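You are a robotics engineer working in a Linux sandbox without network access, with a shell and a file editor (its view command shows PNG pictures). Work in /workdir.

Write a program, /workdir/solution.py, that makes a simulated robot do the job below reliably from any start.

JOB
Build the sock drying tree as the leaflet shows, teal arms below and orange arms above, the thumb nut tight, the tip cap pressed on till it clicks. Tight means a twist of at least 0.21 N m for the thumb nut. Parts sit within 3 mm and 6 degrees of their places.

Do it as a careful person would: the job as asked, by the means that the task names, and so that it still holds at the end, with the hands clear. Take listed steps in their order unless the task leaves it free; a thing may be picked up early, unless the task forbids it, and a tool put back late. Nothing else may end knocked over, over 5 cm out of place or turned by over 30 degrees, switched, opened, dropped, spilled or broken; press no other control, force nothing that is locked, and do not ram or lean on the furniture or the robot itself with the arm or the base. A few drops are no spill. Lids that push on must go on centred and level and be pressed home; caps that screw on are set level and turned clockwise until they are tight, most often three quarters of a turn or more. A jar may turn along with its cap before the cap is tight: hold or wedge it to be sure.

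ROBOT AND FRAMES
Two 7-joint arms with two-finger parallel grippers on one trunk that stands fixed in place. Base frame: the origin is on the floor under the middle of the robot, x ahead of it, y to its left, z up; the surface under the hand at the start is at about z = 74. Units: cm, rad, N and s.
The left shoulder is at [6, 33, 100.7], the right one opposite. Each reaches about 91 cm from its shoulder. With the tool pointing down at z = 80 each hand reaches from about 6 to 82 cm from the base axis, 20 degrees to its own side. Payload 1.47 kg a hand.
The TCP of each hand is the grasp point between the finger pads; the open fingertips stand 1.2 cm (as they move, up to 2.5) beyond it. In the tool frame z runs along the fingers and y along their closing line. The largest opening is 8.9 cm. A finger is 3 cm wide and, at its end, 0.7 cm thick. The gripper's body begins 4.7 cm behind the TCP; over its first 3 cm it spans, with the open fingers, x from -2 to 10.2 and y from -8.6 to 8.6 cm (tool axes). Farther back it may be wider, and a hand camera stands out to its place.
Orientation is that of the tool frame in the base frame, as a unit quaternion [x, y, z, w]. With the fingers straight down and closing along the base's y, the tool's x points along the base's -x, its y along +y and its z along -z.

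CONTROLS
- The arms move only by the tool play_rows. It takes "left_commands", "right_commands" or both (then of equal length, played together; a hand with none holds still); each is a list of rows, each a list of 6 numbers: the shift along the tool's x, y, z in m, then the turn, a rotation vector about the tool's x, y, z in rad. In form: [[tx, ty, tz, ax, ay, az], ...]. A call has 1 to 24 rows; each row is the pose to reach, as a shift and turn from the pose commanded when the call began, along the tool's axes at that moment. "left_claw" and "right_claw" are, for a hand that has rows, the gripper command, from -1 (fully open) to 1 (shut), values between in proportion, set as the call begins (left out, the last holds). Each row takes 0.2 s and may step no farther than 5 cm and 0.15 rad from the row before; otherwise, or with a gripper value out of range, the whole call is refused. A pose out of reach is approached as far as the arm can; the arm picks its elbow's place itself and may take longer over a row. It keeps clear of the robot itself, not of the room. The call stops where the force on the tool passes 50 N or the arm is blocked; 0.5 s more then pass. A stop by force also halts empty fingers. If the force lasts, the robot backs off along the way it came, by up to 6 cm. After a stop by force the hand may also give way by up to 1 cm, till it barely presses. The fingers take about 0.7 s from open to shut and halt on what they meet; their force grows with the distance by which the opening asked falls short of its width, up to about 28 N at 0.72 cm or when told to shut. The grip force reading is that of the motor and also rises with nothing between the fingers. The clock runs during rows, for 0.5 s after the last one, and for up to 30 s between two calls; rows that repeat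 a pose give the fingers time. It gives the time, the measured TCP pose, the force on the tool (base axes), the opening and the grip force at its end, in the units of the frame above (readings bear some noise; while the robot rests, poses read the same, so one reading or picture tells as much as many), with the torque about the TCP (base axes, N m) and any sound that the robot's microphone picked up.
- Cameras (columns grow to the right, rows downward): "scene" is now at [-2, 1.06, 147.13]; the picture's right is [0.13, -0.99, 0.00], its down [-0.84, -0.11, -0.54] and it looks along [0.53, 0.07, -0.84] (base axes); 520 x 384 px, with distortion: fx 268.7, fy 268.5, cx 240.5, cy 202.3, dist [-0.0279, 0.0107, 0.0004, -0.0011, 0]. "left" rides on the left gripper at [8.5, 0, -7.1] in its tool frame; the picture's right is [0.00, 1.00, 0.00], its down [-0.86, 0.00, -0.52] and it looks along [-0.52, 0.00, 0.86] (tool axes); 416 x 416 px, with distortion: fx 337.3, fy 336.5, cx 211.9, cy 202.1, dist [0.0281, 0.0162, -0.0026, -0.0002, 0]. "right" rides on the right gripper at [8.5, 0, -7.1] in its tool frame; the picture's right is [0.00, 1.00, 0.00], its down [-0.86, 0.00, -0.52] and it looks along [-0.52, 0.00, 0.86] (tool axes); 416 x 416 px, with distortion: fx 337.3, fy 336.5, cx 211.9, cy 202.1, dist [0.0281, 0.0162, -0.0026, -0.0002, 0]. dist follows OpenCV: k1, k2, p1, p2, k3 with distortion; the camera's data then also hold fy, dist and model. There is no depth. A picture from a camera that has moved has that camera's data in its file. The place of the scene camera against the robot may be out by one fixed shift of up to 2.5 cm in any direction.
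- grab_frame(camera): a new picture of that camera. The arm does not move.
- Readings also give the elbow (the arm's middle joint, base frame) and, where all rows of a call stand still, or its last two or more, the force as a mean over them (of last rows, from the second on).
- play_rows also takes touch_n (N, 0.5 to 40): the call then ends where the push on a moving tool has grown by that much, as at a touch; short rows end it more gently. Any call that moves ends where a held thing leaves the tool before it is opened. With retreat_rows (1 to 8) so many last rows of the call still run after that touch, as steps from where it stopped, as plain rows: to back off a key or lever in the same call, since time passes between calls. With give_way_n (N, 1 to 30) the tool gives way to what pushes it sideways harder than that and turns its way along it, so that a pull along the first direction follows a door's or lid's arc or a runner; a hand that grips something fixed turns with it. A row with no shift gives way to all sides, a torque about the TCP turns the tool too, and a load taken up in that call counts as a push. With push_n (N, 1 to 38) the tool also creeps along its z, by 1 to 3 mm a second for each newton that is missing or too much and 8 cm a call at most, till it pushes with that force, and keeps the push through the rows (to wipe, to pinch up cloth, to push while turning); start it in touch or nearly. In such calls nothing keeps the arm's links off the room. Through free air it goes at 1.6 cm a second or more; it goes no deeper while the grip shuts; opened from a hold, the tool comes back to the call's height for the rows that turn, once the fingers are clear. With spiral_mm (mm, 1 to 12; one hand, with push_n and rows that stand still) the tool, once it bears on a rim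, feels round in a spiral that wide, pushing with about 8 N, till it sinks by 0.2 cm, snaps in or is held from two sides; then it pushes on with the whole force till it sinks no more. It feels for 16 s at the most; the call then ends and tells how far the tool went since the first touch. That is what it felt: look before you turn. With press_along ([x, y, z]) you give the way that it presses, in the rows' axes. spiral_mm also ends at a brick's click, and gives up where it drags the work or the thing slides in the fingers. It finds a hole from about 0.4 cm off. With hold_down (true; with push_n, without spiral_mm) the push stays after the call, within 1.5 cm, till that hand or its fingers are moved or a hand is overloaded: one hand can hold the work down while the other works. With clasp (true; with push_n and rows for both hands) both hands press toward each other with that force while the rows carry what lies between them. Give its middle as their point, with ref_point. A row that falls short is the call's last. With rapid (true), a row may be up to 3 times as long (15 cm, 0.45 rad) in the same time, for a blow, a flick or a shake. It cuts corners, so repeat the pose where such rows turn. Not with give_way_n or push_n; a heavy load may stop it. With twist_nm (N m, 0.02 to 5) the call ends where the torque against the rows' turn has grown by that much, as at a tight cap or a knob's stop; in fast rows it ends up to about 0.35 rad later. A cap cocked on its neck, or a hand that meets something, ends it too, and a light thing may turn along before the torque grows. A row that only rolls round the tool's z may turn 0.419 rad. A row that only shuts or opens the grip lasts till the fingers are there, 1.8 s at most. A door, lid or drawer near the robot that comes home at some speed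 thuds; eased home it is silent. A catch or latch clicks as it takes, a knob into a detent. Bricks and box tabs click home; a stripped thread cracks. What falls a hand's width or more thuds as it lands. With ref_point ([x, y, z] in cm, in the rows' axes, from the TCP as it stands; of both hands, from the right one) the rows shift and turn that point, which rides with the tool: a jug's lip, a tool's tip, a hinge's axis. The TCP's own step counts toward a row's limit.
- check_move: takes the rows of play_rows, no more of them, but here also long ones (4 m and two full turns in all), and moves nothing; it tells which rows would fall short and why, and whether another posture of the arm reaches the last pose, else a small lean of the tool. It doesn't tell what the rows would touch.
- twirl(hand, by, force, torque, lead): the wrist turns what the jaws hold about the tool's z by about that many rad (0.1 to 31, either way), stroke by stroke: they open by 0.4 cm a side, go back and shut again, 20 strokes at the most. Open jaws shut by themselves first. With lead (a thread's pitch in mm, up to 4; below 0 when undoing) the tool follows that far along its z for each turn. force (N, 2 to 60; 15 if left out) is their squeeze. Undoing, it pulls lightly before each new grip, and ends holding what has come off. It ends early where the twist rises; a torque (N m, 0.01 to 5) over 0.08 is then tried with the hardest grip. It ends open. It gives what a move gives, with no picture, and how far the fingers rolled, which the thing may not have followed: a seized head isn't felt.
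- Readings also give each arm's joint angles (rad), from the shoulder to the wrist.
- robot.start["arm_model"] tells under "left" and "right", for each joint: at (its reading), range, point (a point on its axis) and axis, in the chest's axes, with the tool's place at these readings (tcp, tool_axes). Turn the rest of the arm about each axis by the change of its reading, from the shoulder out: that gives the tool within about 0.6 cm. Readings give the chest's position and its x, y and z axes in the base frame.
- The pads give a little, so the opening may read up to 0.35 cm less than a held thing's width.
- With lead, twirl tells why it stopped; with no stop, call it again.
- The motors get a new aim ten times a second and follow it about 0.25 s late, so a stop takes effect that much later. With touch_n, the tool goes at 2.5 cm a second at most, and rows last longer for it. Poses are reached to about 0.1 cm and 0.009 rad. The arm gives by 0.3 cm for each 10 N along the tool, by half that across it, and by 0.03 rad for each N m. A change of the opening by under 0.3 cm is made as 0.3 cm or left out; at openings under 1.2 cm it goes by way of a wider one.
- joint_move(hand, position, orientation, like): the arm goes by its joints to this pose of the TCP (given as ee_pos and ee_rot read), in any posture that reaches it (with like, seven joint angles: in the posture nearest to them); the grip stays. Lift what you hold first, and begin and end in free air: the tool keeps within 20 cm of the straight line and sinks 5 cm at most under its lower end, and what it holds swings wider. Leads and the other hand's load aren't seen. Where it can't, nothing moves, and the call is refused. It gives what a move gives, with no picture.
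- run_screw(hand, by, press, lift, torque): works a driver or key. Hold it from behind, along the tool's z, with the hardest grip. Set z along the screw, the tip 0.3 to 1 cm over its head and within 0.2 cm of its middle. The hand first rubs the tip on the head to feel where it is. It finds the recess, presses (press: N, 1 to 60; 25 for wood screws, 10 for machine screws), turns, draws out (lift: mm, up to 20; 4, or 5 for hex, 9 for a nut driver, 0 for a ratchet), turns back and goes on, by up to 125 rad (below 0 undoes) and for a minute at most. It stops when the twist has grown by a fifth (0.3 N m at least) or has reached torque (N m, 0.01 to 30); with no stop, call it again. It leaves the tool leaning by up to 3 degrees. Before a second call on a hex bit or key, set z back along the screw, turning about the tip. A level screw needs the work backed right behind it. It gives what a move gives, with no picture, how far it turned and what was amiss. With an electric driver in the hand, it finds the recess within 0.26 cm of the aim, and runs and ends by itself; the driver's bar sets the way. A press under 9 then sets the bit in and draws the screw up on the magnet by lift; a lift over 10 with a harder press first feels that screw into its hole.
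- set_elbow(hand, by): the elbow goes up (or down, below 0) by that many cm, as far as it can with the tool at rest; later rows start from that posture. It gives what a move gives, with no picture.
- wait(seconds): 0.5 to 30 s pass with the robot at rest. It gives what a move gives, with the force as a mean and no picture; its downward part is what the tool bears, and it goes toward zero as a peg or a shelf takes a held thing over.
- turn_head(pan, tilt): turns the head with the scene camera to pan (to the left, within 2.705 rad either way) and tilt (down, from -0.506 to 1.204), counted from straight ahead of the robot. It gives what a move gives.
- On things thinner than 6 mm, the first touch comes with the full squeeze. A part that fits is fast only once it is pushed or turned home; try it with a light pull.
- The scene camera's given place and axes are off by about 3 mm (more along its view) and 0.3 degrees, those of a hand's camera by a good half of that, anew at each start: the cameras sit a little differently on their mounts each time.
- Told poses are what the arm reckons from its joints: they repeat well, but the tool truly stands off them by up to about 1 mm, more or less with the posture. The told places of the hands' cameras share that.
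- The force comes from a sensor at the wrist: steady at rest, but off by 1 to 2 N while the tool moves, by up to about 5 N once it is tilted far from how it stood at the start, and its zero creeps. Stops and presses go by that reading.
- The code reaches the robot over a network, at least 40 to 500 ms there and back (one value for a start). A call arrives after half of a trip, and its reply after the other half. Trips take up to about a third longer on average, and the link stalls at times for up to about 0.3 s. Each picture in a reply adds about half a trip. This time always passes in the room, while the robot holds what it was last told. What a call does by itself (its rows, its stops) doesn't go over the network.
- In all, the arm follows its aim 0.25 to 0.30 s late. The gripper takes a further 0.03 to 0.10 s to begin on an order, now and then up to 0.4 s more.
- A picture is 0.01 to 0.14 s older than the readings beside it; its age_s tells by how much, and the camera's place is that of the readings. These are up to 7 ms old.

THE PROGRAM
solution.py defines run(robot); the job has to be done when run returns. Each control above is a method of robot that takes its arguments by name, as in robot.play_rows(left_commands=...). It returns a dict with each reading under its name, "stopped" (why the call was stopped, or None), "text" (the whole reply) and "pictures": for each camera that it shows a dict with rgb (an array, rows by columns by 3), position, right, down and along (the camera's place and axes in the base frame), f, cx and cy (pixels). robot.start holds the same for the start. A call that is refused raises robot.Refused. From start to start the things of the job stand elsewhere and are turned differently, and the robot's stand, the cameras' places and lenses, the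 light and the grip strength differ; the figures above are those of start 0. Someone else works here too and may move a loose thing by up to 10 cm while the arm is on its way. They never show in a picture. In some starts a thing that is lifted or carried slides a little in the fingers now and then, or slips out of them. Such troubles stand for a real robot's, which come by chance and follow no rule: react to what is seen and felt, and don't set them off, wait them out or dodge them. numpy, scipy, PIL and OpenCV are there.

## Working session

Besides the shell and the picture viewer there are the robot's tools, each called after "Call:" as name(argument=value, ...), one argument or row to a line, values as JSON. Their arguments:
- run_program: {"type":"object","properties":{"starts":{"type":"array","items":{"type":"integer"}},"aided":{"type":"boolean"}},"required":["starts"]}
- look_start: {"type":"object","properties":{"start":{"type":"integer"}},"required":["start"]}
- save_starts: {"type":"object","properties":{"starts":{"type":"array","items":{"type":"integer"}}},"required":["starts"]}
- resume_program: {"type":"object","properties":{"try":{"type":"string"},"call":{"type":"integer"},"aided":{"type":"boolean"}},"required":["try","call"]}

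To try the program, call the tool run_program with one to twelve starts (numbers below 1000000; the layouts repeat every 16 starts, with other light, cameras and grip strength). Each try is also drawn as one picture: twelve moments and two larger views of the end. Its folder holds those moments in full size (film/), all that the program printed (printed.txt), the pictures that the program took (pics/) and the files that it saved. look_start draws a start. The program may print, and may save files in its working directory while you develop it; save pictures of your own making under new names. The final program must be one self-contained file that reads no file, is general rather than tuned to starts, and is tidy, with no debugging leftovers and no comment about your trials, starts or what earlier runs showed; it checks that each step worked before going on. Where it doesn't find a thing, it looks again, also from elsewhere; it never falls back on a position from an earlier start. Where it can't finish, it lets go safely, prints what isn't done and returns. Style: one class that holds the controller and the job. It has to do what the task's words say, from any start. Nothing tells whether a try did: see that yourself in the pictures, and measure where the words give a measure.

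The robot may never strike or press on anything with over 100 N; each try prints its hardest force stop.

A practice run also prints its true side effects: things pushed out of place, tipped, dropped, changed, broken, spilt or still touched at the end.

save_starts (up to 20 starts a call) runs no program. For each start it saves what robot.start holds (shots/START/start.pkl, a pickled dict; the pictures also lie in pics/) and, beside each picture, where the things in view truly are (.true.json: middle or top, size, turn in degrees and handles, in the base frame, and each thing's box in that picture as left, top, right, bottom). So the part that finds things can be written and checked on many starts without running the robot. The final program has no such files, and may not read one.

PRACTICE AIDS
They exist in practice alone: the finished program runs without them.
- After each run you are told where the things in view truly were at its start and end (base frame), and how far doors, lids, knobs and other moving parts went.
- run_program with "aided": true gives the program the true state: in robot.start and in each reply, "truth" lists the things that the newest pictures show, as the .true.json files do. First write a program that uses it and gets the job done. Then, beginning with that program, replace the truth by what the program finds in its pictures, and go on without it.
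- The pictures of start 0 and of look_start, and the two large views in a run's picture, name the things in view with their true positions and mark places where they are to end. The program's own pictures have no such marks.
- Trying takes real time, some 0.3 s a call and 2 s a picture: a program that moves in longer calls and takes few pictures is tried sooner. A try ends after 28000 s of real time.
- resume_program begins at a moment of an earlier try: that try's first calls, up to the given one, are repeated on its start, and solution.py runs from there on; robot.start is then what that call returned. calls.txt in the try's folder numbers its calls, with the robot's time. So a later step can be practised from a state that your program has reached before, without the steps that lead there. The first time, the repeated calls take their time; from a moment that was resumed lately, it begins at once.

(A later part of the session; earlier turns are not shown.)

```bash
cd /workdir; cut -c1-170 runs/048_start101/log.txt | head -70; echo; sed -n '/== 2 /,/== 6 /p' runs/048_start103/log.txt | grep -v "stand match\|touch\|sink" | cut -c1-170
```

```text
 127/62 pick name=long spacer hand=left at=[62.35 13.99 78.94] grasp=[-0.29 -0.17 3.98] tilt=15 cost=0.93
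 147/62 grip views=1 match=0.86 count=85 change=[-0.02 0.03 -0.12 0.75 -0.05 0.09]
 147/62 stand match=0.98 count=227 shift=[-0.09 -0.02 -0.09]
 153/62 touch caught=4.15 depth=13.20 first=4.37
 170/62 sink got=[-0.04 0.06 -13.21] force=[-0.4 -0.3 0.2]
 173/62 stand match=0.91 count=342 shift=[-0.04 0.03 -0.17]
 174/63 confirm step=[0.06 0.08 0.42 -0.52 0.02 0] match=0.74 count=81 filled=1.04
    long spacer [49.83 -1.84 82.66] yaw -75.0 tilt 0.5 | truth ([49.9, -1.8, 81.9], 104.0, 0)
== 1 t=180.3 calls=99
 183/66 no plan name=teal hub at=[60.53 36.19 75.93] axis=[-0.01 0 1]
 184/67 pick name=teal hub hand=left at=[60.53 36.19 75.93] grasp=[0 0 1.94] tilt=0 cost=3.30
 204/68 grip views=1 match=0.94 count=156 change=[0.14 0.07 -0.04 -0.01 -0.13 0.07]
 211/68 put down name=teal hub at=[59.86 33.16 75.89]
 221/72 no plan name=teal hub at=[59.92 33.14 75.92] axis=[-0 0 1]
 222/74 pick name=teal hub hand=left at=[59.92 33.14 75.92] grasp=[0 0 1.94] tilt=0 cost=3.50
 241/74 grip views=1 match=0.94 count=147 change=[0.07 0.05 -0.06 0.2 0.09 0.01]
 248/75 put down name=teal hub at=[59.85 33.2 75.88]
 258/79 no plan name=teal hub at=[59.93 33.19 75.92] axis=[-0 0.01 1]
 260/80 pick name=teal hub hand=left at=[59.93 33.19 75.92] grasp=[0 0 1.94] tilt=0 cost=4.28
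 276/81 grip views=1 match=0.95 count=146 change=[0.03 0.08 -0.07 0.35 -0.19 0.04]
 283/81 put down name=teal hub at=[59.9 33.19 75.87]
 293/86 no plan name=teal hub at=[59.96 33.17 75.91] axis=[-0 0 1]
 296/88 pick name=teal hub hand=left at=[59.96 33.17 75.91] grasp=[0 0 1.94] tilt=0 cost=5.02
 311/89 grip views=1 match=0.92 count=156 change=[-0.06 0.05 -0.07 -0.01 0.24 -0.21]
 317/89 put down name=teal hub at=[59.83 33.15 75.89]
 327/93 no plan name=teal hub at=[59.93 33.15 75.93] axis=[-0 0 1]
 330/96 pick name=teal hub hand=left at=[59.93 33.15 75.93] grasp=[0 0 1.94] tilt=0 cost=5.74
 345/97 grip views=1 match=0.95 count=147 change=[-0.01 0.02 -0.04 0.11 0.15 -0.22]
 352/97 put down name=teal hub at=[59.84 33.21 75.88]
 362/101 no plan name=teal hub at=[59.92 33.16 75.93] axis=[-0 0 1]
 365/104 pick name=teal hub hand=left at=[59.92 33.16 75.93] grasp=[0 0 1.94] tilt=0 cost=6.62
 382/105 grip views=1 match=0.93 count=146 change=[0.01 0.01 -0.09 -0.32 0.35 0.12]
 389/105 put down name=teal hub at=[59.88 33.2 75.92]
 399/109 no plan name=teal hub at=[59.93 33.1 75.93] axis=[-0.01 0 1]
 403/114 pick name=teal hub hand=left at=[59.93 33.1 75.93] grasp=[-0.23 0.87 2.26] tilt=15 cost=7.23
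 422/115 grip views=1 match=0.95 count=146 change=[0 -0.02 0 -0.13 0.44 -0.06]
 430/115 put down name=teal hub at=[59.87 33.15 75.92]
 439/119 no plan name=teal hub at=[59.88 33.16 75.92] axis=[-0.01 0 1]
 444/124 pick name=teal hub hand=left at=[59.88 33.16 75.92] grasp=[-0.45 -0.78 2.26] tilt=15 cost=7.38
 459/124 grip views=1 match=0.93 count=159 change=[-0.04 -0.06 0.09 -0.04 0.25 -0.17]
 465/124 put down name=teal hub at=[59.83 33.17 75.93]
 475/129 no plan name=teal hub at=[59.95 33.14 75.93] axis=[-0 0 1]
 480/134 pick name=teal hub hand=left at=[59.95 33.14 75.93] grasp=[0.87 0.23 2.26] tilt=15 cost=7.76
 497/135 grip views=1 match=0.95 count=146 change=[0.01 0.01 0.04 0.22 0.34 0.05]
 504/135 put down name=teal hub at=[59.83 33.15 75.89]
 514/140 no plan name=teal hub at=[59.86 33.14 75.92] axis=[-0.01 0 1]
 520/145 pick name=teal hub hand=left at=[59.86 33.14 75.92] grasp=[0.23 -0.87 2.26] tilt=15 cost=8.05
 539/146 grip views=1 match=0.91 count=154 change=[-0 -0.07 0.07 -0.15 -0.05 -0.15]
 547/146 put down name=teal hub at=[59.86 33.19 75.87]
 558/151 no plan name=teal hub at=[59.91 33.19 75.89] axis=[-0 0 1]
 564/157 pick name=teal hub hand=right at=[59.91 33.19 75.89] grasp=[-0.31 -0.31 2.38] tilt=45 cost=8.39
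 589/158 grip views=1 match=0.89 count=72 change=[-0.01 -0.01 0.23 -0.35 1.08 0.03]
 597/158 put down name=teal hub at=[59.86 33.22 76.06]
 612/164 no plan name=teal hub at=[59.77 33.19 75.88] axis=[-0.01 0 1]
 619/170 pick name=teal hub hand=left at=[59.77 33.19 75.88] grasp=[0.78 -0.45 2.26] tilt=15 cost=8.44
 639/171 grip views=1 match=0.94 count=159 change=[0.07 -0.05 0.1 0.21 -0.13 0.02]
 646/171 put down name=teal hub at=[59.84 33.16 75.88]
 656/176 no plan name=teal hub at=[59.91 33.2 75.91] axis=[-0 0 1]
 663/183 pick name=teal hub hand=left at=[59.91 33.2 75.91] grasp=[0.87 -0.23 2.26] tilt=15 cost=9.24
 688/184 grip views=1 match=0.93 count=149 change=[0.09 -0.02 0.1 0.2 -0.11 0.1]
 696/184 put down name=teal hub at=[59.83 33.17 75.86]
 706/189 no plan name=teal hub at=[59.91 33.13 75.91] axis=[-0 -0 1]
 713/196 pick name=teal hub hand=right at=[59.91 33.13 75.91] grasp=[-0.11 -0.43 2.38] tilt=45 cost=9.46
   slow travel False 14 [58.88 29.28 81.82]
Traceback (most recent call last):
  File "solution.py", line 2171, in run
    try: s.build()
         ~~~~~~~^^
  File "solution.py", line 2060, in build
    self.add("teal hub")

== 2 t=342.8 calls=202
 293/62 unsure name=short spacer views=2 score=0.87
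 303/64 pick name=short spacer hand=left at=[58.16 5.25 77.63] grasp=[0 0 2.78] tilt=0 cost=0.47
   PLAY failed left 222 stopped in row 5 (left hand): the held thing left the tool; the commanded pose is now the measured one [58.15  5.23 84.96] gap 0.0
 313/65 dropped name=short spacer at=[58.15 5.23 84.96]
 335/79 pick name=tip cap hand=right at=[30.21 8.87 76.29] grasp=[0 0 1.9] tilt=0 cost=3.45
 366/80 grip views=1 match=0.81 count=16 change=[-0.02 -0.01 -0.06 -0.21 0.12 -0]
 376/80 put down name=tip cap at=[32.63 23.28 76.4]
 388/82 no plan name=teal arm at=[63.03 43.07 75.1] axis=[0.74 -0.67 0.03]
 391/86 pick name=teal arm hand=left at=[63.03 43.07 75.1] grasp=[6.3 2.05 -0.95] tilt=90 cost=3.71
 404/90 meeting at=[43.61 -12.48 89.18] grasp=[10 0 1.29]
 414/90 grip views=1 match=0.86 count=104 change=[0.12 0.08 -0.07 -2.6 0.41 -0.71]
 422/90 not there match=0.33 count=90 filled=0.53 seen=5.80
 437/92 grip views=1 match=0.84 count=104 change=[0.15 0.04 -0.11 -2.6 0.2 -0.61]
 444/92 put down name=teal arm at=[36.67 -26.69 76.38]
 456/94 no plan name=teal arm at=[36.86 -26.69 75.88] axis=[0.01 1 0.01]
 458/96 pick name=teal arm hand=right at=[36.86 -26.69 75.88] grasp=[8.12 2.56 -0.95] tilt=90 cost=4.31
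 470/101 meeting at=[45.99 -12.98 89.18] grasp=[3.73 -0 1.26]
 478/101 grip views=1 match=0.79 count=73 change=[0.05 -0.01 0.09 -2.22 0.67 0.68]
 526/103 grip views=2 match=0.78 count=150 change=[-0.01 0.08 0.02 0.12 -2.03 -0.34]
 538/103 confirm step=[0.09 -0.07 -0.2 0.13 8.14 -0.09] match=1.00 count=88 filled=1.01
    teal arm [52.7   8.16 85.58] yaw -0.1 tilt 8.1 | truth ([52.8, 8.2, 85.9], 0.0, 6)
== 3 t=628.0 calls=347
 548/105 pick name=teal arm hand=left at=[45.73 33.25 78.82] grasp=[5.5 0 1.29] tilt=0 cost=1.93
 574/106 grip views=2 match=0.70 count=162 change=[0.05 0.01 0.06 -0.01 0.75 -0.02]
 587/106 confirm step=[0.05 -0.11 -0.2 0.32 6.5 0.09] match=0.99 count=100 filled=1.01
    teal arm [44.79 16.25 85.75] yaw 90.1 tilt 6.5 | truth ([44.8, 16.2, 85.8], 90.0, 7)
== 4 t=684.1 calls=379
 594/109 pick name=teal arm hand=left at=[41.23 33.26 78.89] grasp=[5.5 0 1.29] tilt=0 cost=1.89
   slow travel False 6 [ 34.93  -3.62 107.69]
   slow travel False 13 [ 30.06  -5.88 112.19]
 664/130 grip views=2 match=0.68 count=152 change=[-0.08 0.02 -0.02 -0.01 1.02 -0.07]
 677/130 confirm step=[0.05 0.04 -0.1 -0.1 6.41 -0.3] match=0.98 count=100 filled=1.01
    teal arm [44.73  0.19 85.85] yaw -90.3 tilt 6.4 | truth ([44.8, 0.2, 86.2], -90.0, 3)
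== 5 t=766.0 calls=412
 690/137 pick name=teal arm hand=left at=[36.74 33.25 78.91] grasp=[5.44 -0 2.03] tilt=30 cost=3.32
 732/138 grip views=2 match=0.90 count=151 change=[-0.08 -0.06 -0.01 -0.08 0.34 0.13]
 742/138 confirm step=[-0.12 -0.01 -0.2 -0 3.99 -0.25] match=0.95 count=116 filled=1.00
    teal arm [36.73  8.22 86.01] yaw 179.7 tilt 4.0 | truth ([36.8, 8.2, 86.2], 180.0, 3)
== 6 t=838.0 calls=446
```

```bash
cd /workdir; cat src/b_vision.py
```

```text
# ------------------------------------------------------------------ vision

def make_view(picture):
    axes = np.array([picture[key] for key in ("right", "down", "along")], float).T
    told = pose(picture["position"], Rotation.from_matrix(axes).as_matrix())
    return Record(told=told, frame=told, focus=np.array([picture["f"], picture.get("fy", picture["f"])]),
                  centre=np.array([picture["cx"], picture["cy"]]), bend=np.array(picture.get("dist", np.zeros(5)), float),
                  image=cv2.GaussianBlur(np.asarray(picture["rgb"], np.float32), (0, 0), 0.6), fingers=[], load=[], hand=None)


def project(view, points):
    q = apply(inverse(view.frame), points)
    depth = np.maximum(q[..., 2], 0.5)
    x, y = q[..., 0] / depth, q[..., 1] / depth
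    k1, k2, p1, p2, k3 = view.bend
    r2 = np.minimum(x * x + y * y, 2.0)
    gain = 1 + r2 * (k1 + r2 * (k2 + r2 * k3))
    bent = [x * gain + 2 * p1 * x * y + p2 * (r2 + 2 * x * x), y * gain + 2 * p2 * x * y + p1 * (r2 + 2 * y * y)]
    return np.stack(bent, -1) * view.focus + view.centre


def inside(view, pixels, border=0):
    return ((pixels > border) & (pixels < np.array(view.image.shape[1::-1]) - 1 - border)).all(-1)


def sample(image, pixels):
    pixels = pixels.astype(np.float32)
    return cv2.remap(image, pixels[..., 0], pixels[..., 1], cv2.INTER_CUBIC, borderMode=cv2.BORDER_REPLICATE)


def contour(shape, eye):
    """The shape's edges and limbs that the eye sees: points, tangents, outward normals, and which are outline."""
    p, tangent, a, b, bevel = np.split(shape.edges, [3, 6, 9, 12], axis=1)
    sight = unit(eye - p)
    facing_a, facing_b = (a * sight).sum(1), (b * sight).sum(1)
    outline = facing_a * facing_b < 0
    normal = unit(np.cross(tangent, sight))
    normal *= np.where((normal * np.where(outline[:, None], a + b, b)).sum(1) < 0, -1, 1)[:, None]
    p = p + bevel * np.where(outline[:, None], normal, unit(a + b))
    keep = outline | ((facing_a > 0.1) & (facing_b > 0.1) & (bevel[:, 0] == 0))
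    keep &= np.abs((tangent * sight).sum(1)) < 0.93
    keep[keep] = ~hidden((p + 0.06 * unit(a + b))[keep], eye, shape.solids)
    pieces = [[column[keep] for column in (p, tangent, normal, outline)]]
    r, z, nr, nz = shape.profile.T
    cosine = (r * nr + (z - eye[2]) * nz) / (nr * max(math.hypot(eye[0], eye[1]), 1e-6))
    ok = np.abs(cosine) < 1
    for sign in (-1, 1):
        angle = math.atan2(eye[1], eye[0]) + sign * np.arccos(cosine[ok])
        out = np.stack([np.cos(angle), np.sin(angle), 0 * angle], 1)
        q, m = out * r[ok, None] + Z * z[ok, None], out * nr[ok, None] + Z * nz[ok, None]
        pieces.append([q, unit(np.cross(m, eye - q)), m, np.ones(len(q), bool)])
    return [np.concatenate(column) for column in zip(*pieces)]


def expected_edges(view, shape, t, screens):
    """Where the picture should show the edges of the shape at pose t."""
    eye = view.frame[:3, 3]
    p, tangent, out, outline = contour(shape, apply(inverse(t), eye))
    pixels = project(view, apply(t, p))
    along = unit(project(view, apply(t, p + 0.01 * tangent)) - pixels)
    normal = along[:, ::-1] * [1, -1]
    normal *= np.sign(((project(view, apply(t, p + 0.01 * out)) - pixels) * normal).sum(1))[:, None]
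    ok = inside(view, pixels, 4)
    ok[ok] = ~hidden(apply(t, p[ok]), eye, [*view.fingers, *view.load, *screens])
    return Record(points=p[ok], pixels=pixels[ok], along=along[ok], normal=normal[ok], outline=outline[ok])


def find_edges(view, shape, t, reach, screens):
    """Adds to the expected edges how far off, in pixels, the picture's edges lie, and how clear they are."""
    e = expected_edges(view, shape, t, screens)
    e.offset = e.weight = np.zeros(0)
    if len(e.points):
        s = np.arange(-reach - 1, reach + 1.1, 0.5)
        line = e.pixels[:, None] + s[None, :, None] * e.normal[:, None]
        profile = sum(sample(view.image, line + k * e.along[:, None]) for k in (-1, 0, 1)) / 3
        slope = np.linalg.norm(profile[:, 2:] - profile[:, :-2], axis=2)
        peaks = (slope[:, 1:-1] >= slope[:, 2:]) & (slope[:, 1:-1] > slope[:, :-2])
        score = peaks * slope[:, 1:-1] * np.exp(-(s[2:-2] / reach) ** 2)
        k, rows = score.argmax(1) + 1, np.arange(len(score))
        before, top, after = slope[rows, k - 1], slope[rows, k], slope[rows, k + 1]
        e.weight = np.clip((top - 2) / 8, 0, 1) * (score.max(1) > 0)
        e.offset = np.where(e.weight > 0, s[k + 1] + 0.25 * (before - after) / np.minimum(before - 2 * top + after, -1e-9), 0)
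    return e


def fit(views, shape, guess, spread, reaches=(6, 4, 3, 2, 1.5), screens=(), mount_spread=(1e-6, 1e-6), about=None):
    """Fits the shape's edges to the views.

    spread tells how far the guess may be off (cm, degrees), along and about its own axes or those of the pose about.
    mount_spread tells the same of the views' camera on its mount, which is then fitted too.
    """
    spread = np.concatenate([spread[:3], np.radians(spread[3:]), [mount_spread[0]] * 3, [math.radians(mount_spread[1])] * 3,
                             [0.025] * 3 * len(views)])
    about = guess if about is None else about
    x, frames, local = np.zeros(len(spread)), [v.frame for v in views], np.linalg.solve(about, guess)
    for reach in reaches:
        axes = about @ step_pose(x[:6])
        t = axes @ local
        rows, found = [], []
        for k, (view, frame) in enumerate(zip(views, frames)):
            shift = slice(12 + 3 * k, 15 + 3 * k)
            view.frame = pose(x[shift]) @ frame @ step_pose(x[6:12])
            e = find_edges(view, shape, t, reach, screens)
            world = apply(t, e.points)
            slope = np.stack([((project(view, world + 0.01 * axis) - e.pixels) * e.normal).sum(1) / 0.01 for axis in (X, Y, Z)], 1)
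            own, seen = slope @ axes[:3, :3], slope @ view.frame[:3, :3]
            row = np.zeros((len(world), len(x)))
            row[:, :12] = np.hstack([own, np.cross(apply(local, e.points), own), -seen,
                                     -np.cross(apply(inverse(view.frame), world), seen)])
            row[:, shift] = -slope
            e.tolerance = np.maximum(0.7, 0.03 * view.focus[0] / np.linalg.norm(world - view.frame[:3, 3], axis=1))
            rows.append(row)
            found.append(e)
            view.frame = frame
        jacobian = np.vstack(rows)
        offset, weight, tolerance = (np.concatenate([getattr(e, key) for e in found]) for key in ("offset", "weight", "tolerance"))
        change = np.zeros(len(x))
        for scale in (reach / 1.5, reach / 3, reach / 5, reach / 5):
            trust = weight / (1 + ((offset - jacobian @ change) / scale) ** 2) / max(0.6, reach / 3) ** 2
            normal = jacobian.T @ (jacobian * trust[:, None]) + np.diag(spread ** -2)
            change = np.linalg.solve(normal, jacobian.T @ (trust * offset) - x / spread ** 2)
        x += change
    agree = (weight > 0.15) & (np.abs(offset - jacobian @ change) < tolerance)
    return Record(pose=about @ step_pose(x[:6]) @ local, mount=step_pose(x[6:12]), count=len(agree),
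                  match=agree.sum() / max(len(agree), 1), error=np.sqrt(np.diag(np.linalg.inv(normal))[:6]))


def best_fit(views, shape, guesses, spread, screens=(), about=None):
    """The best of the fits that start from the few most promising guesses."""
    def promise(t):
        edges = [find_edges(view, shape, t, 5, screens) for view in views]
        return sum((e.weight / (1 + (e.offset / 2.5) ** 2)).sum() for e in edges) / (10 + sum(len(e.weight) for e in edges))

    starts = [guesses[0], *sorted(guesses[1:], key=promise)[-4:]]
    results = [fit(views, shape, t, spread, (8, 6, 4, 3, 2, 1.5), screens, about=about) for t in starts]
    return max(results, key=lambda result: result.match + 0.04 * (result is results[0]))


def find_foot(view):
    """The rough place of the foot, a grey disc on the wooden board, or None."""
    xs, ys = np.arange(15, 80, 0.5), np.arange(-45, 45, 0.5)
    grid = np.stack([*np.meshgrid(xs, ys, indexing="ij"), np.full((len(xs), len(ys)), BOARD_TOP + 1.5)], -1)
    pixels = project(view, grid)
    colour = np.log(sample(view.image, pixels).clip(0) + 5)
    warmth = (colour[..., 0] - colour[..., 2]) * inside(view, pixels)
    radius = np.hypot(*np.mgrid[-13:13.1:0.5, -13:13.1:0.5])
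    disc, around = radius < 8, (radius > 9) & (radius < 12.5)
    score = cv2.filter2D(warmth, -1, around / around.sum() - disc / disc.sum(), borderType=cv2.BORDER_REPLICATE)
    best = np.unravel_index(score.argmax(), score.shape)
    return np.array([*grid[best][:2], BOARD_TOP]) if score[best] > 0.25 else None


# Each tint is a stretch in the plane of log(red / green) and log(blue / green).
TINTS = {"teal": ((-1.4, 0.0), (-0.36, 0.03)), "table": ((-0.33, -0.14), (-0.2, -0.2)), "neutral": ((-0.05, 0.08), (0.05, -0.07)),
         "wood": ((0.05, -0.3), (0.34, -0.5)), "orange": ((0.52, -0.5), (0.7, -1.2)), "yellow": ((0.18, -0.8), (0.27, -1.4))}
CUBE = np.array(list(itertools.product((-1, 1), repeat=3)))
CAN = np.array([[math.cos(a), math.sin(a), z] for a in np.arange(20) * math.pi / 10 for z in (-1, 1)])


def sort_colours(view, white):
    """Gives the view a mask for each colour."""
    colour = np.log((cv2.GaussianBlur(view.image, (0, 0), 0.6) + 1) / (white + 1)).astype(np.float32)
    tint, light = colour[..., [0, 2]] - colour[..., 1:2], colour.mean(-1)
    distances = []
    for a, b in np.array(list(TINTS.values()), np.float32):
        along = (((tint - a) @ (b - a)) / ((b - a) @ (b - a))).clip(0, 1)
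        distances.append(((tint - a - along[..., None] * (b - a)) ** 2).sum(-1))
    nearest = np.argmin(distances, 0)
    view.masks = {name: nearest == k for k, name in enumerate(TINTS)}
    red, blue, glare = tint[..., 0], tint[..., 1], light > -0.6
    view.masks["orange"] |= glare & (red > 0.22) & (red + blue > 0.11)
    view.masks["teal"] |= glare & (red < -0.17) & (blue > 0.2 * red)
    neutral = view.masks["neutral"]
    view.masks.update(white=neutral & (light > -1.1), grey=neutral & (light > -1.5), black=neutral & (light < -0.55))


def silhouette(view, solids, grow=0.0):
    mask = np.zeros(view.image.shape[:2], np.uint8)
    for s in solids:
        pixels = project(view, apply(s.frame, (CAN if s.round else CUBE) * (s.half + grow)))
        cv2.fillConvexPoly(mask, cv2.convexHull(np.round(pixels * 8).astype(np.int32)), 1, shift=3)
    return mask > 0


def evidence(view, colour, screens):
    """An image that is 1 where the colour shows, -1 where another does, and 0 where known things stand."""
    return np.where(view.masks[colour], 1, -1).astype(np.int8) * ~silhouette(view, [*view.fingers, *view.load, *screens], 0.15)


def votes(views, images, points):
    """The sum of the evidence for each point, and the number of views that see it."""
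    total, count = np.zeros((2, *points.shape[:-1]), np.float32)
    for view, image in zip(views, images):
        pixels = project(view, points)
        ok = inside(view, pixels)
        column, row = np.round(pixels[ok]).astype(int).T
        total[ok] += image[row, column]
        count[ok] += image[row, column] != 0
    return total, count


def coverage(views, images, shape, t):
    """How much of the shape's outline is filled with its colour, how much is seen (cm2), and how much colour lies around."""
    filled = seen = spilt = around = 1e-6
    for view, image in zip(views, images):
        area = (np.linalg.norm(t[:3, 3] - view.frame[:3, 3]) / view.focus[0]) ** 2
        solids = placed(shape.solids, t)
        body, whole = silhouette(view, solids[:2], -0.06), silhouette(view, solids, 0.15)
        rim, clips = image[silhouette(view, solids[:2], 0.6) & ~whole], image[whole & ~body]
        filled += area * ((image[body] > 0).sum() + 0.25 * (clips > 0).sum())
        seen += area * ((image[body] != 0).sum() + 0.1 * (clips != 0).sum())
        spilt, around = spilt + area * (rim > 0).sum(), around + area * (rim != 0).sum()
    return filled / seen, seen, spilt / around


def floor_plan(views, images, low, high, floor):
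    """Seen from above between two corners: the places, and how surely the colour stands on the floor at each."""
    xs, ys, zs = np.arange(low[0], high[0], 0.4), np.arange(low[1], high[1], 0.4), floor + np.arange(0.5, 5.6, 0.6)
    grid = np.stack(np.meshgrid(xs, ys, zs, indexing="ij"), -1).astype(np.float32)
    total, count = votes(views, images, grid)
    return grid[:, :, 0, :2], (total / (count + 0.6)).max(2).clip(0)


def footprints(places, plan, length, width, count):
    """The likeliest middles and headings of a bar in the plan, or of a disc if it has no length."""
    reach = round((max(length, width) / 2 + 1.2) / 0.4)
    u, v = np.mgrid[-reach:reach + 1, -reach:reach + 1] * 0.4
    headings, scores = np.arange(0, 180, 5 if length else 180), []
    for a in np.radians(headings):
        along, across = np.abs(u * math.cos(a) + v * math.sin(a)), np.abs(v * math.cos(a) - u * math.sin(a))
        outside = np.maximum(along - length / 2, across - width / 2) if length else np.hypot(u, v) - width / 2
        body, rim = (0.5 - outside / 0.4).clip(0, 1), (outside > 0.4) & (outside < 1.2)
        scores.append(cv2.filter2D(plan, -1, body / body.sum() - 0.8 * rim / rim.sum(), borderType=cv2.BORDER_CONSTANT))
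    best, heading, found = np.max(scores, 0), headings[np.argmax(scores, 0)], []
    while len(found) < count and best.max() > 0.15:
        cell = np.unravel_index(best.argmax(), best.shape)
        found.append((places[cell], heading[cell]))
        best[np.linalg.norm(places - places[cell], axis=2) < 2.0] = 0
    return found


def look_alikes(shape, t):
    """Poses in which the shape has much the same outline as at pose t."""
    if shape.kind == "arm":
        middle = pose([shape.length / 2 - 0.38, 0, 0.4])
        return [t @ middle @ spin(Z, a) @ spin(X, b) @ inverse(middle) for a in (0, 180) for b in (0, 90, 180, 270)]
    if shape.kind == "hub":
        return [t @ spin(Z, a) for a in range(0, 90, 15)]
    if shape.kind == "cap":
        turns = [(0, 0), (0, 180), *((a, 90) for a in range(0, 360, 30))]
        return [t] + [pose(apply(t, -Z * low), turn(Z, a) @ turn(X, b)) @ pose(Z * low) for a, b in turns for low in (0, 0.17, 0.34)]
    return [t]


def resting_poses(shape, floor, places, plan):
    """For each likely place in the plan, the poses in which the shape may rest there."""
    if shape.kind == "arm":
        ways = look_alikes(shape, pose([0.38 - shape.length / 2, 0, -0.4]))
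        for place, heading in footprints(places, plan, shape.length, 1.1, 3):
            yield [pose([*place, z], turn(Z, heading) @ turn(Y, pitch)) @ way
                   for z in floor + np.arange(0.5, 5.6, 0.4) for pitch in range(-42, 43, 7) for way in ways]
        return
    leans = [np.eye(3)] + [turn(turn(Z, a) @ X, lean) for lean in (14, 25, 37) for a in range(0, 360, 45)]
    for place, _ in footprints(places, plan, 0, shape.width, 3):
        yield [pose([*place, floor + z + shape.height / 2], lean) for z in (0, 0.7, 1.2, 2.0, 2.8)
               for lean in (leans if shape.height < 2 else leans[:1])]
    if shape.height > 1:
        for place, heading in footprints(places, plan, shape.height, shape.width, 2):
            yield [pose([*place, floor + z + shape.width / 2], turn(Z, heading) @ turn(Y, 90)) for z in (0, 1.2, 2.4)]


def likelihood(views, images, shape, t, ground):
    """Near 1 if the shape at pose t matches its colour in the views and rests on the ground."""
    filled, seen, spilt = coverage(views, images, shape, t)
    gap = clearance(moved(shape.balls, t), ground)
    sunk, afloat, overturned = np.clip(-gap - 0.3, 0, 0.8), np.clip(gap - 0.3, 0, 0.5), t[2, 2] < -0.7
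    return (filled - spilt) * min(1, seen / 2) - 0.5 * sunk - 0.3 * afloat - 0.08 * overturned


def peg_shows(view, shape, t, screens):
    """Above 0 if the view shows the bar's own tint where an arm at pose t has its peg, below 0 if it shows the background."""
    eye = view.frame[:3, 3]
    facing = unit(apply(inverse(t @ shape.solids[0].frame), eye))[1]
    side, screens = np.sign(facing), [*view.fingers, *view.load, *screens, *placed(shape.solids[:1], t)]

    def tints(xs, y, zs, more=()):
        points = apply(t, list(itertools.product(xs, [side * y], zs)))
        pixels = project(view, points)
        return unit(sample(view.image, pixels[None])[0] + 3)[inside(view, pixels, 2) & ~hidden(points, eye, [*screens, *more])]

    flank = tints(np.linspace(0, shape.length - 0.8, 40), 0.5, [0.3])
    peg = tints([-0.2, 0, 0.2], 0.2, np.linspace(-0.3, -1.2, 7))
    around = tints(np.linspace(-1.1, 0.8, 9), 0.2, np.linspace(-0.3, -2.3, 9), placed([block([-0.55, -0.55, -1.6], [0.55, 0.55, 0])], t))
    if abs(facing) < 0.25 or min(len(flank), len(around)) < 6:
        return 0.0
    contrast = np.median(flank, 0) - np.median(around, 0)
    strength = contrast @ contrast + 1e-9
    alike = ((peg - np.median(around, 0)) @ contrast / strength).clip(0, 1)
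    return (alike - 0.4).sum() / (len(peg) + 3) * strength / (strength + 0.0025)


def hole_shows(view, t):
    """Above 0 if the view shows a dark spot where a cap at pose t has its hole, below 0 if it shows one elsewhere on it."""
    eye, light = apply(inverse(t), view.frame[:3, 3]), view.image[..., 0]
    size = math.ceil(1.2 * view.focus[0] / np.linalg.norm(eye))
    dark = light < 0.72 * cv2.morphologyEx(light, cv2.MORPH_CLOSE, cv2.getStructuringElement(cv2.MORPH_ELLIPSE, (size, size)))
    dark &= silhouette(view, placed([drum(0.7, -1.05, 0.7)], t))
    hole = silhouette(view, placed([drum(0.5, -1.1, -1.0)], t)) & (eye[2] < -1)
    return ((dark & hole).sum() - (dark & ~hole).sum()) / size ** 2


def best_views(views, images, points, count=5):
    """The few views that show the points best, from different sides."""
    total = [votes([view], [image], points)[1].mean() for view, image in zip(views, images)]
    lines = np.array([view.frame[:3, 3] - points.mean(0) for view in views])
    worth, chosen = np.array(total) / np.linalg.norm(lines, axis=1), []
    while len(chosen) < count and worth.max() > 0:
        chosen.append(worth.argmax())
        worth = worth * np.linalg.norm(unit(lines) - unit(lines[chosen[-1]]), axis=1).clip(0, 0.6)
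    return [views[k] for k in chosen], [images[k] for k in chosen]


def search(views, shape, low, high, floor, screens, ground):
    """The best fit of the shape between two corners and just over the floor's height, or None if nothing looks like it.

    The fit is sure if it matches well and, for an arm, shows at which end the peg is.
    """
    all_images = [evidence(view, shape.colour, screens) for view in views]
    core, found = shape.balls[shape.balls[:, 3] > 0.8 * shape.balls[:, 3].max(), :3], []

    def judge(guess, spread, reaches):
        result = fit(near, shape, guess, spread, reaches, screens)
        result.score = likelihood(near, images, shape, result.pose, ground) + 0.5 * result.match
        result.sure = result.score > 1.1 and result.error[:3].max() < 0.13
        if shape.kind == "cap":
            result.score += 0.5 * np.mean([hole_shows(view, result.pose) for view in near])
        return result

    for guesses in resting_poses(shape, floor, *floor_plan(views, all_images, low, high, floor)):
        total, count = votes(views, all_images, np.array([apply(t, core) for t in guesses]))
        guesses = [guesses[k] for k in np.argsort(-total.sum(1) / (count.sum(1) + len(core)))[:50]]
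        near, images = best_views(views, all_images, apply(guesses[0], core))
        if not near:
            continue
        guesses.sort(key=lambda t: -likelihood(near, images, shape, t, ground))
        starts = guesses[:2] + [t for t in guesses[2:] if t[2, 2] > 0.999][:1]
        rough = max((judge(t, [0.5, 0.5, 0.5, 6, 6, 6], (7, 5, 3, 2)) for t in starts), key=lambda r: r.score)
        if rough.score > 0.4:
            found += [judge(t, [0.3, 0.3, 0.3, 6, 6, 10], (4, 3, 2, 1.5)) for t in look_alikes(shape, rough.pose)]
        if any(result.score > 1.2 for result in found):
            break
    best = max((result for result in found if result.score > 0.8), key=lambda r: r.score, default=None)
    if best is None or shape.kind != "arm":
        return best
    near, images = best_views(views, all_images, apply(best.pose, core))
    found = [judge(t @ pose(X * shift), [0.3, 0.3, 0.3, 6, 6, 10], (4, 3, 2, 1.5))
             for t in (best.pose, best.pose @ pose(X * (shape.length - 0.76), turn(Z, 180))) for shift in (0, -0.4, 0.4, -0.8, 0.8, -1.2, 1.2)]
    for result in found:
        peg = sum(peg_shows(view, shape, result.pose, screens) for view in near)
        result.score, result.sure = result.score + 0.3 * peg, result.sure and peg > 0.15
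    return max(found, key=lambda r: r.score)


def settled(shape, t):
    """The pose, made level where its roll is hard to see: on a round part that lies, and on an arm that seems to lean a little or to hold its clips in the air."""
    if shape.kind in ("spacer", "cap") and abs(t[2, 2]) < 0.7:
        roll = math.degrees(math.atan2(t[2, 0], t[2, 1]))
        return t @ spin(Z, 180 * (shape.kind == "spacer" and abs(roll) > 90) - roll)
    roll, bar = math.degrees(math.atan2(t[2, 1], t[2, 2])), shape.solids[0].frame
    if shape.kind == "arm" and (abs(roll) < 18 or 90 < abs(roll) < 105):
        return t @ bar @ spin(X, 90 * round(roll / 90) - roll) @ inverse(bar)
    return t


def find_leaflet(views, foot, screens):
    """The leaflet's pose, found by where it covers the table behind the board."""
    images = [evidence(view, "table", screens) for view in views]
    heights, widths = np.arange(2, 16, 2), np.linspace(-20, 20, 15)
    within, without = ([[0, y, -rim] for y in widths] + [[0, side * (21 + rim), z] for side in (1, -1) for z in heights] for rim in (-1, 1))
    points = apply(LEAFLET.lean, within + without)
    guesses = [pose([foot[0] + x, foot[1] + y, TABLE_TOP + 0.48], turn(Z, a))
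               for x in range(17, 29) for y in range(-18, 19) for a in range(-12, 13, 3)]
    total = votes(views, images, np.array([apply(t, points) for t in guesses]))[0]
    guess = guesses[(total[:, len(within):].sum(1) - total[:, :len(within)].sum(1)).argmax()]
    return fit(views, LEAFLET, guess, [1, 1, 0.05, 0.05, 0.05, 2], (10, 6, 4, 2), screens).pose


def tray_white(views, stand):
    """The colour in which these views show the foot's grey tray."""
    points = apply(stand, [turn(Z, a) @ [5, 0, 1] for a in range(0, 360, 10)])
    colours = [sample(view.image, pixels[None])[0][inside(view, pixels)] for view in views for pixels in [project(view, points)]]
    return np.median(np.vstack(colours), 0)
```

```bash
cd /workdir && ls && wc -l src/*.py
```

```text
ba.py
core.py
crop.py
data.py
dev.py
e1.py
e2.py
e20.py
e21.py
e22.py
e23.py
e24.py
e25.py
e26.py
e3.py
e4.py
e5.py
e6.py
e7.py
ed.py
final_047.py
geo.py
lg.sh
lib0.py
m2.py
m3.py
meas.py
mk.py
mont.py
o1.txt
o2.txt
p1.py
p2.py
p3.py
p4.py
p5.py
p6.py
p7.py
p8.py
pairs.pk
pairs2.pk
pics
proto_base.py
runs
shots
small.pk
solution.py
src
src_bak1
src_bak10
src_bak2
src_bak3
src_bak4
src_bak5
src_bak6
src_bak7
src_bak8
src_bak9
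start0
t1.py
t10.py
t11.py
t12.py
t13.py
t14.py
t15.py
t16.py
t17.py
t18.py
t19.py
t2.py
t20.py
t21.py
t22.py
t23.py
t24.py
t25.py
t26.py
t27.py
t28.py
t29.py
t3.py
t30.py
t31.py
t32.py
t33.py
t34.py
t35.py
t36.py
t37.py
t38.py
t39.py
t4.py
t40.py
t41.py
t42.py
t43.py
t44.py
t45.py
t46.py
t47.py
t48.py
t49.py
t5.py
t50.py
t51.py
t52.py
t53.py
t54.py
t55.py
t56.py
t57.py
t58.py
t59.py
t6.py
t60.py
t61.py
t62.py
t63.py
t64.py
t65.py
t66.py
t67.py
t68.py
t69.py
t7.py
t8.py
t9.py
v
vis.py
   421 src/a_geom.py
   394 src/b_vision.py
   345 src/c_motion.py
   149 src/d_setup.py
   387 src/e_job.py
   392 src/f_build.py
     9 src/z_run.py
  2097 total
```

```bash
cd /workdir && cat src/d_setup.py
```

```text
    def view_of(self, hand, target, distance, heading, slant, strict=False, flaw=lambda eye: 0):
        """A picture of the target from about this heading or its opposite or, unless strict, from any other; or None.

        The camera's places with the least flaw are tried first.
        """
        swings = [0, 25, -25, 180, 155, -155, 50, -50, 130, -130] + ([] if strict else [90, -90])
        tools = [self.viewpoint(hand, target, distance * nearer, heading + swing, slant) for swing in swings for nearer in (1, 0.85, 1.25)]
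        for tool in sorted(tools, key=lambda tool: flaw((tool @ self.mount[hand])[:3, 3])):
            if self.travel(hand, tool):
                return self.look(hand)
        return None

    def find_stand(self):
        """Clears the view and finds the foot with the scene camera."""
        for hand in SIDE:
            self.shift(hand, Z * max(1, 110 - self.aim[hand][2, 3]))
        for hand in SIDE:
            self.park(hand)
        for pan, tilt in ((0, 1.0), (0.3, 0.9), (-0.3, 0.9)):
            self.reply = self.robot.turn_head(pan=pan, tilt=tilt)
            foot = find_foot(self.look("scene"))
            if foot is not None:
                return pose(foot)
        raise RuntimeError("the foot of the tree was not found")

    def calibrate(self, hand):
        """Looks at the stand from all round, and so measures both it and the camera's place on the hand."""
        views, top = [], self.stand[:3, 3] + Z * (POLE_TOP - 1.5)
        for heading, slant, distance in ((0, 20, 24), (40, 45, 22), (90, 20, 17), (130, 5, 20), (180, 12, 17), (270, 20, 17)):
            if self.travel(hand, self.viewpoint(hand, top, distance, SIDE[hand] * heading, slant, 0)):
                views.append(self.look(hand))
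        if len(views) < 3:
            raise RuntimeError(f"the {hand} hand could not look at the stand")
        foot = find_foot(views[0])
        guess = fit(views, STAND, self.stand if foot is None else pose(foot), [1, 1, 0.1, 0.1, 0.1, 0.1], (24, 16, 10, 6)).pose
        result = fit(views, STAND, guess, [0.3, 0.3, 0.05, 0.1, 0.1, 0.1], (8, 6, 4, 3, 2, 1.5, 1.5), mount_spread=(0.2, 0.23))
        if result.match < 0.6:
            raise RuntimeError("the stand does not look as it should")
        self.mount_error[hand], self.stand = result.mount, pose(result.pose[:3, 3])
        for view in views:
            view.frame = view.told @ result.mount
        self.white[hand] = tray_white(views, self.stand)
        for view in views:
            sort_colours(view, self.white[hand])
        return views

    def scan(self, hand, spots):
        """Pictures from well above of these spots on the hand's side of the board."""
        self.park(OTHER[hand])
        self.set_gap(hand, WIDEST)
        views = [self.view_of(hand, apply(self.board, [x, y * SIDE[hand], 0]), 37, heading * SIDE[hand], slant)
                 for x, y, heading, slant in spots]
        return [view for view in views if view is not None]

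    def survey(self):
        """Finds the stand, the leaflet and all parts."""
        self.stand = self.find_stand()
        self.ground = placed(board_solids(), self.stand)
        self.room += placed(WALLS, self.stand)
        self.leaflet = placed([block([0, -40, 0], [10, 40, 32])], self.stand @ pose([17, 0, -1.2], turn(Y, 30)))
        views = []
        for hand in SIDE:
            self.park(OTHER[hand])
            views += self.calibrate(hand)
            self.board = self.stand
            self.ground = placed(board_solids(), self.board)
            views += self.scan(hand, OUTER_SPOTS)
        self.leaflet = placed(LEAFLET.solids, find_leaflet(views, self.board[:3, 3], placed(STAND.solids, self.stand)))
        self.locate_lost(views)

    def look_again(self):
        """Looks over the whole table, each time from other places, for the parts that are lost."""
        views = []
        for hand in SIDE:
            views += self.scan(hand, np.array(INNER_SPOTS + OUTER_SPOTS) + self.random.uniform(-1, 1, 4) * [2, 2, 20, 6])
        if not self.track_stand(views):
            self.follow_stand("right")
        self.review(views)
        self.locate_lost(views)

    def loose(self):
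        return [part for part in self.parts if not part.fitted and not any(part is other for other in self.held.values())]

    def missing(self):
        """Tells whether a part has gone from its place since the table was last looked over."""
        return any(part.pose is None and part.seen for part in self.loose())

    def review(self, views):
        """Gives up the place of each loose part that the views should show there but don't."""
        for part in self.loose():
            if part.pose is not None:
                images = [evidence(view, part.shape.colour, self.screens(part) + self.ground[2:]) for view in views]
                filled, seen, _ = coverage(views, images, part.shape, part.pose)
                if seen > 2 and filled < 0.4:
                    self.note("review", name=part.name, filled=filled, seen=seen)
                    part.pose = None

    def locate_lost(self, views):
        """Searches for each part that has no place: on the table, then up in the tree."""
        order = ["hub", "arm", "disc", "cap", "nut", "spacer"]
        levels = [part.pose[2, 3] + 0.8 for part in self.fitted() if part.shape.kind == "hub"]
        for part in sorted(self.loose(), key=lambda part: order.index(part.shape.kind)):
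            if part.pose is None:
                self.locate(part, views, self.board[:2, 3], (26, 55))
            for level in levels + [self.stand[2, 3] + LEVELS[len(self.fitted())]] * (part.seat is not None):
                if part.pose is None:
                    self.locate(part, views, self.stand[:2, 3], 16, level)
            part.seen = part.pose is not None

    def locate(self, part, views, middle, reach, floor=TABLE_TOP):
        """Searches the views for the part, around a place on the table; gives the fit, or None."""
        low, high = np.subtract(middle, reach), np.add(middle, reach)
        found = search(views, part.shape, low, high, floor, self.screens(part), stack(self.ground + self.things(part)))
        part.pose = None if found is None else settled(part.shape, found.pose)
        return found

    def fit_stand(self, views, guess, spread, reaches=(6, 4, 3, 2, 1.5)):
        screens = [solid for part in self.fitted() for solid in placed(part.shape.solids, guess @ inverse(self.stand) @ part.pose)]
        return fit(views, STAND, guess, spread, reaches, screens)

    def move_stand(self, t):
        """Takes the stand, with all that is on it, to be at this place and heading on the board."""
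        t = pose([*t[:2, 3], self.stand[2, 3]], turn(Z, heading_of(t)))
        for part in self.fitted():
            part.pose = t @ inverse(self.stand) @ part.pose
        self.stand = t

    def track_stand(self, views):
        """Follows a slight shift of the foot; tells whether the views agree with its place."""
        result = self.fit_stand(views, self.stand, [0.15, 0.15, 0.03, 0.01, 0.01, 0.01], (9, 6, 4, 3, 2, 1.5))
        self.note("stand", match=result.match, count=result.count, shift=result.pose[:3, 3] - self.stand[:3, 3])
        if result.count > 40 and result.match > 0.6:
            self.move_stand(result.pose)
        return result.count <= 40 or result.match > 0.6

    def follow_stand(self, hand):
        """Measures the stand anew after it has been moved. The views are aimed beside it, past what the hand may hold."""
        headings = SIDE[hand] * np.array([20, 120])
        views = [self.view_of(hand, self.stand[:3, 3] + turn(Z, a) @ [0, 6, 14], 34, a, 30) for a in headings]
        views = [view for view in views if view is not None]
        places = [self.stand[:3, 3], *(foot for foot in map(find_foot, views) if foot is not None)]
        rough = [self.fit_stand(views, pose(place, self.stand[:3, :3]), [1, 1, 0.05, 0.05, 0.05, 0.1], (24, 16, 10, 6, 3)) for place in places if views]
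        results = [self.fit_stand(views, start.pose @ spin(Z, a), [0.2, 0.2, 0.03, 0.02, 0.02, 3]) for start in rough for a in range(-36, 37, 12)]
        best = max(results, key=lambda result: result.match - 0.003 * apart(result.pose, self.stand)[1], default=None)
        self.note("follow", match=best and best.match, step=step_between(self.stand, best.pose if best else self.stand))
        if best is not None and best.match > 0.55:
            turned = apart(best.pose, self.stand)[1] > 6
            self.move_stand(best.pose if turned else pose(best.pose[:3, 3], self.stand[:3, :3]))
```

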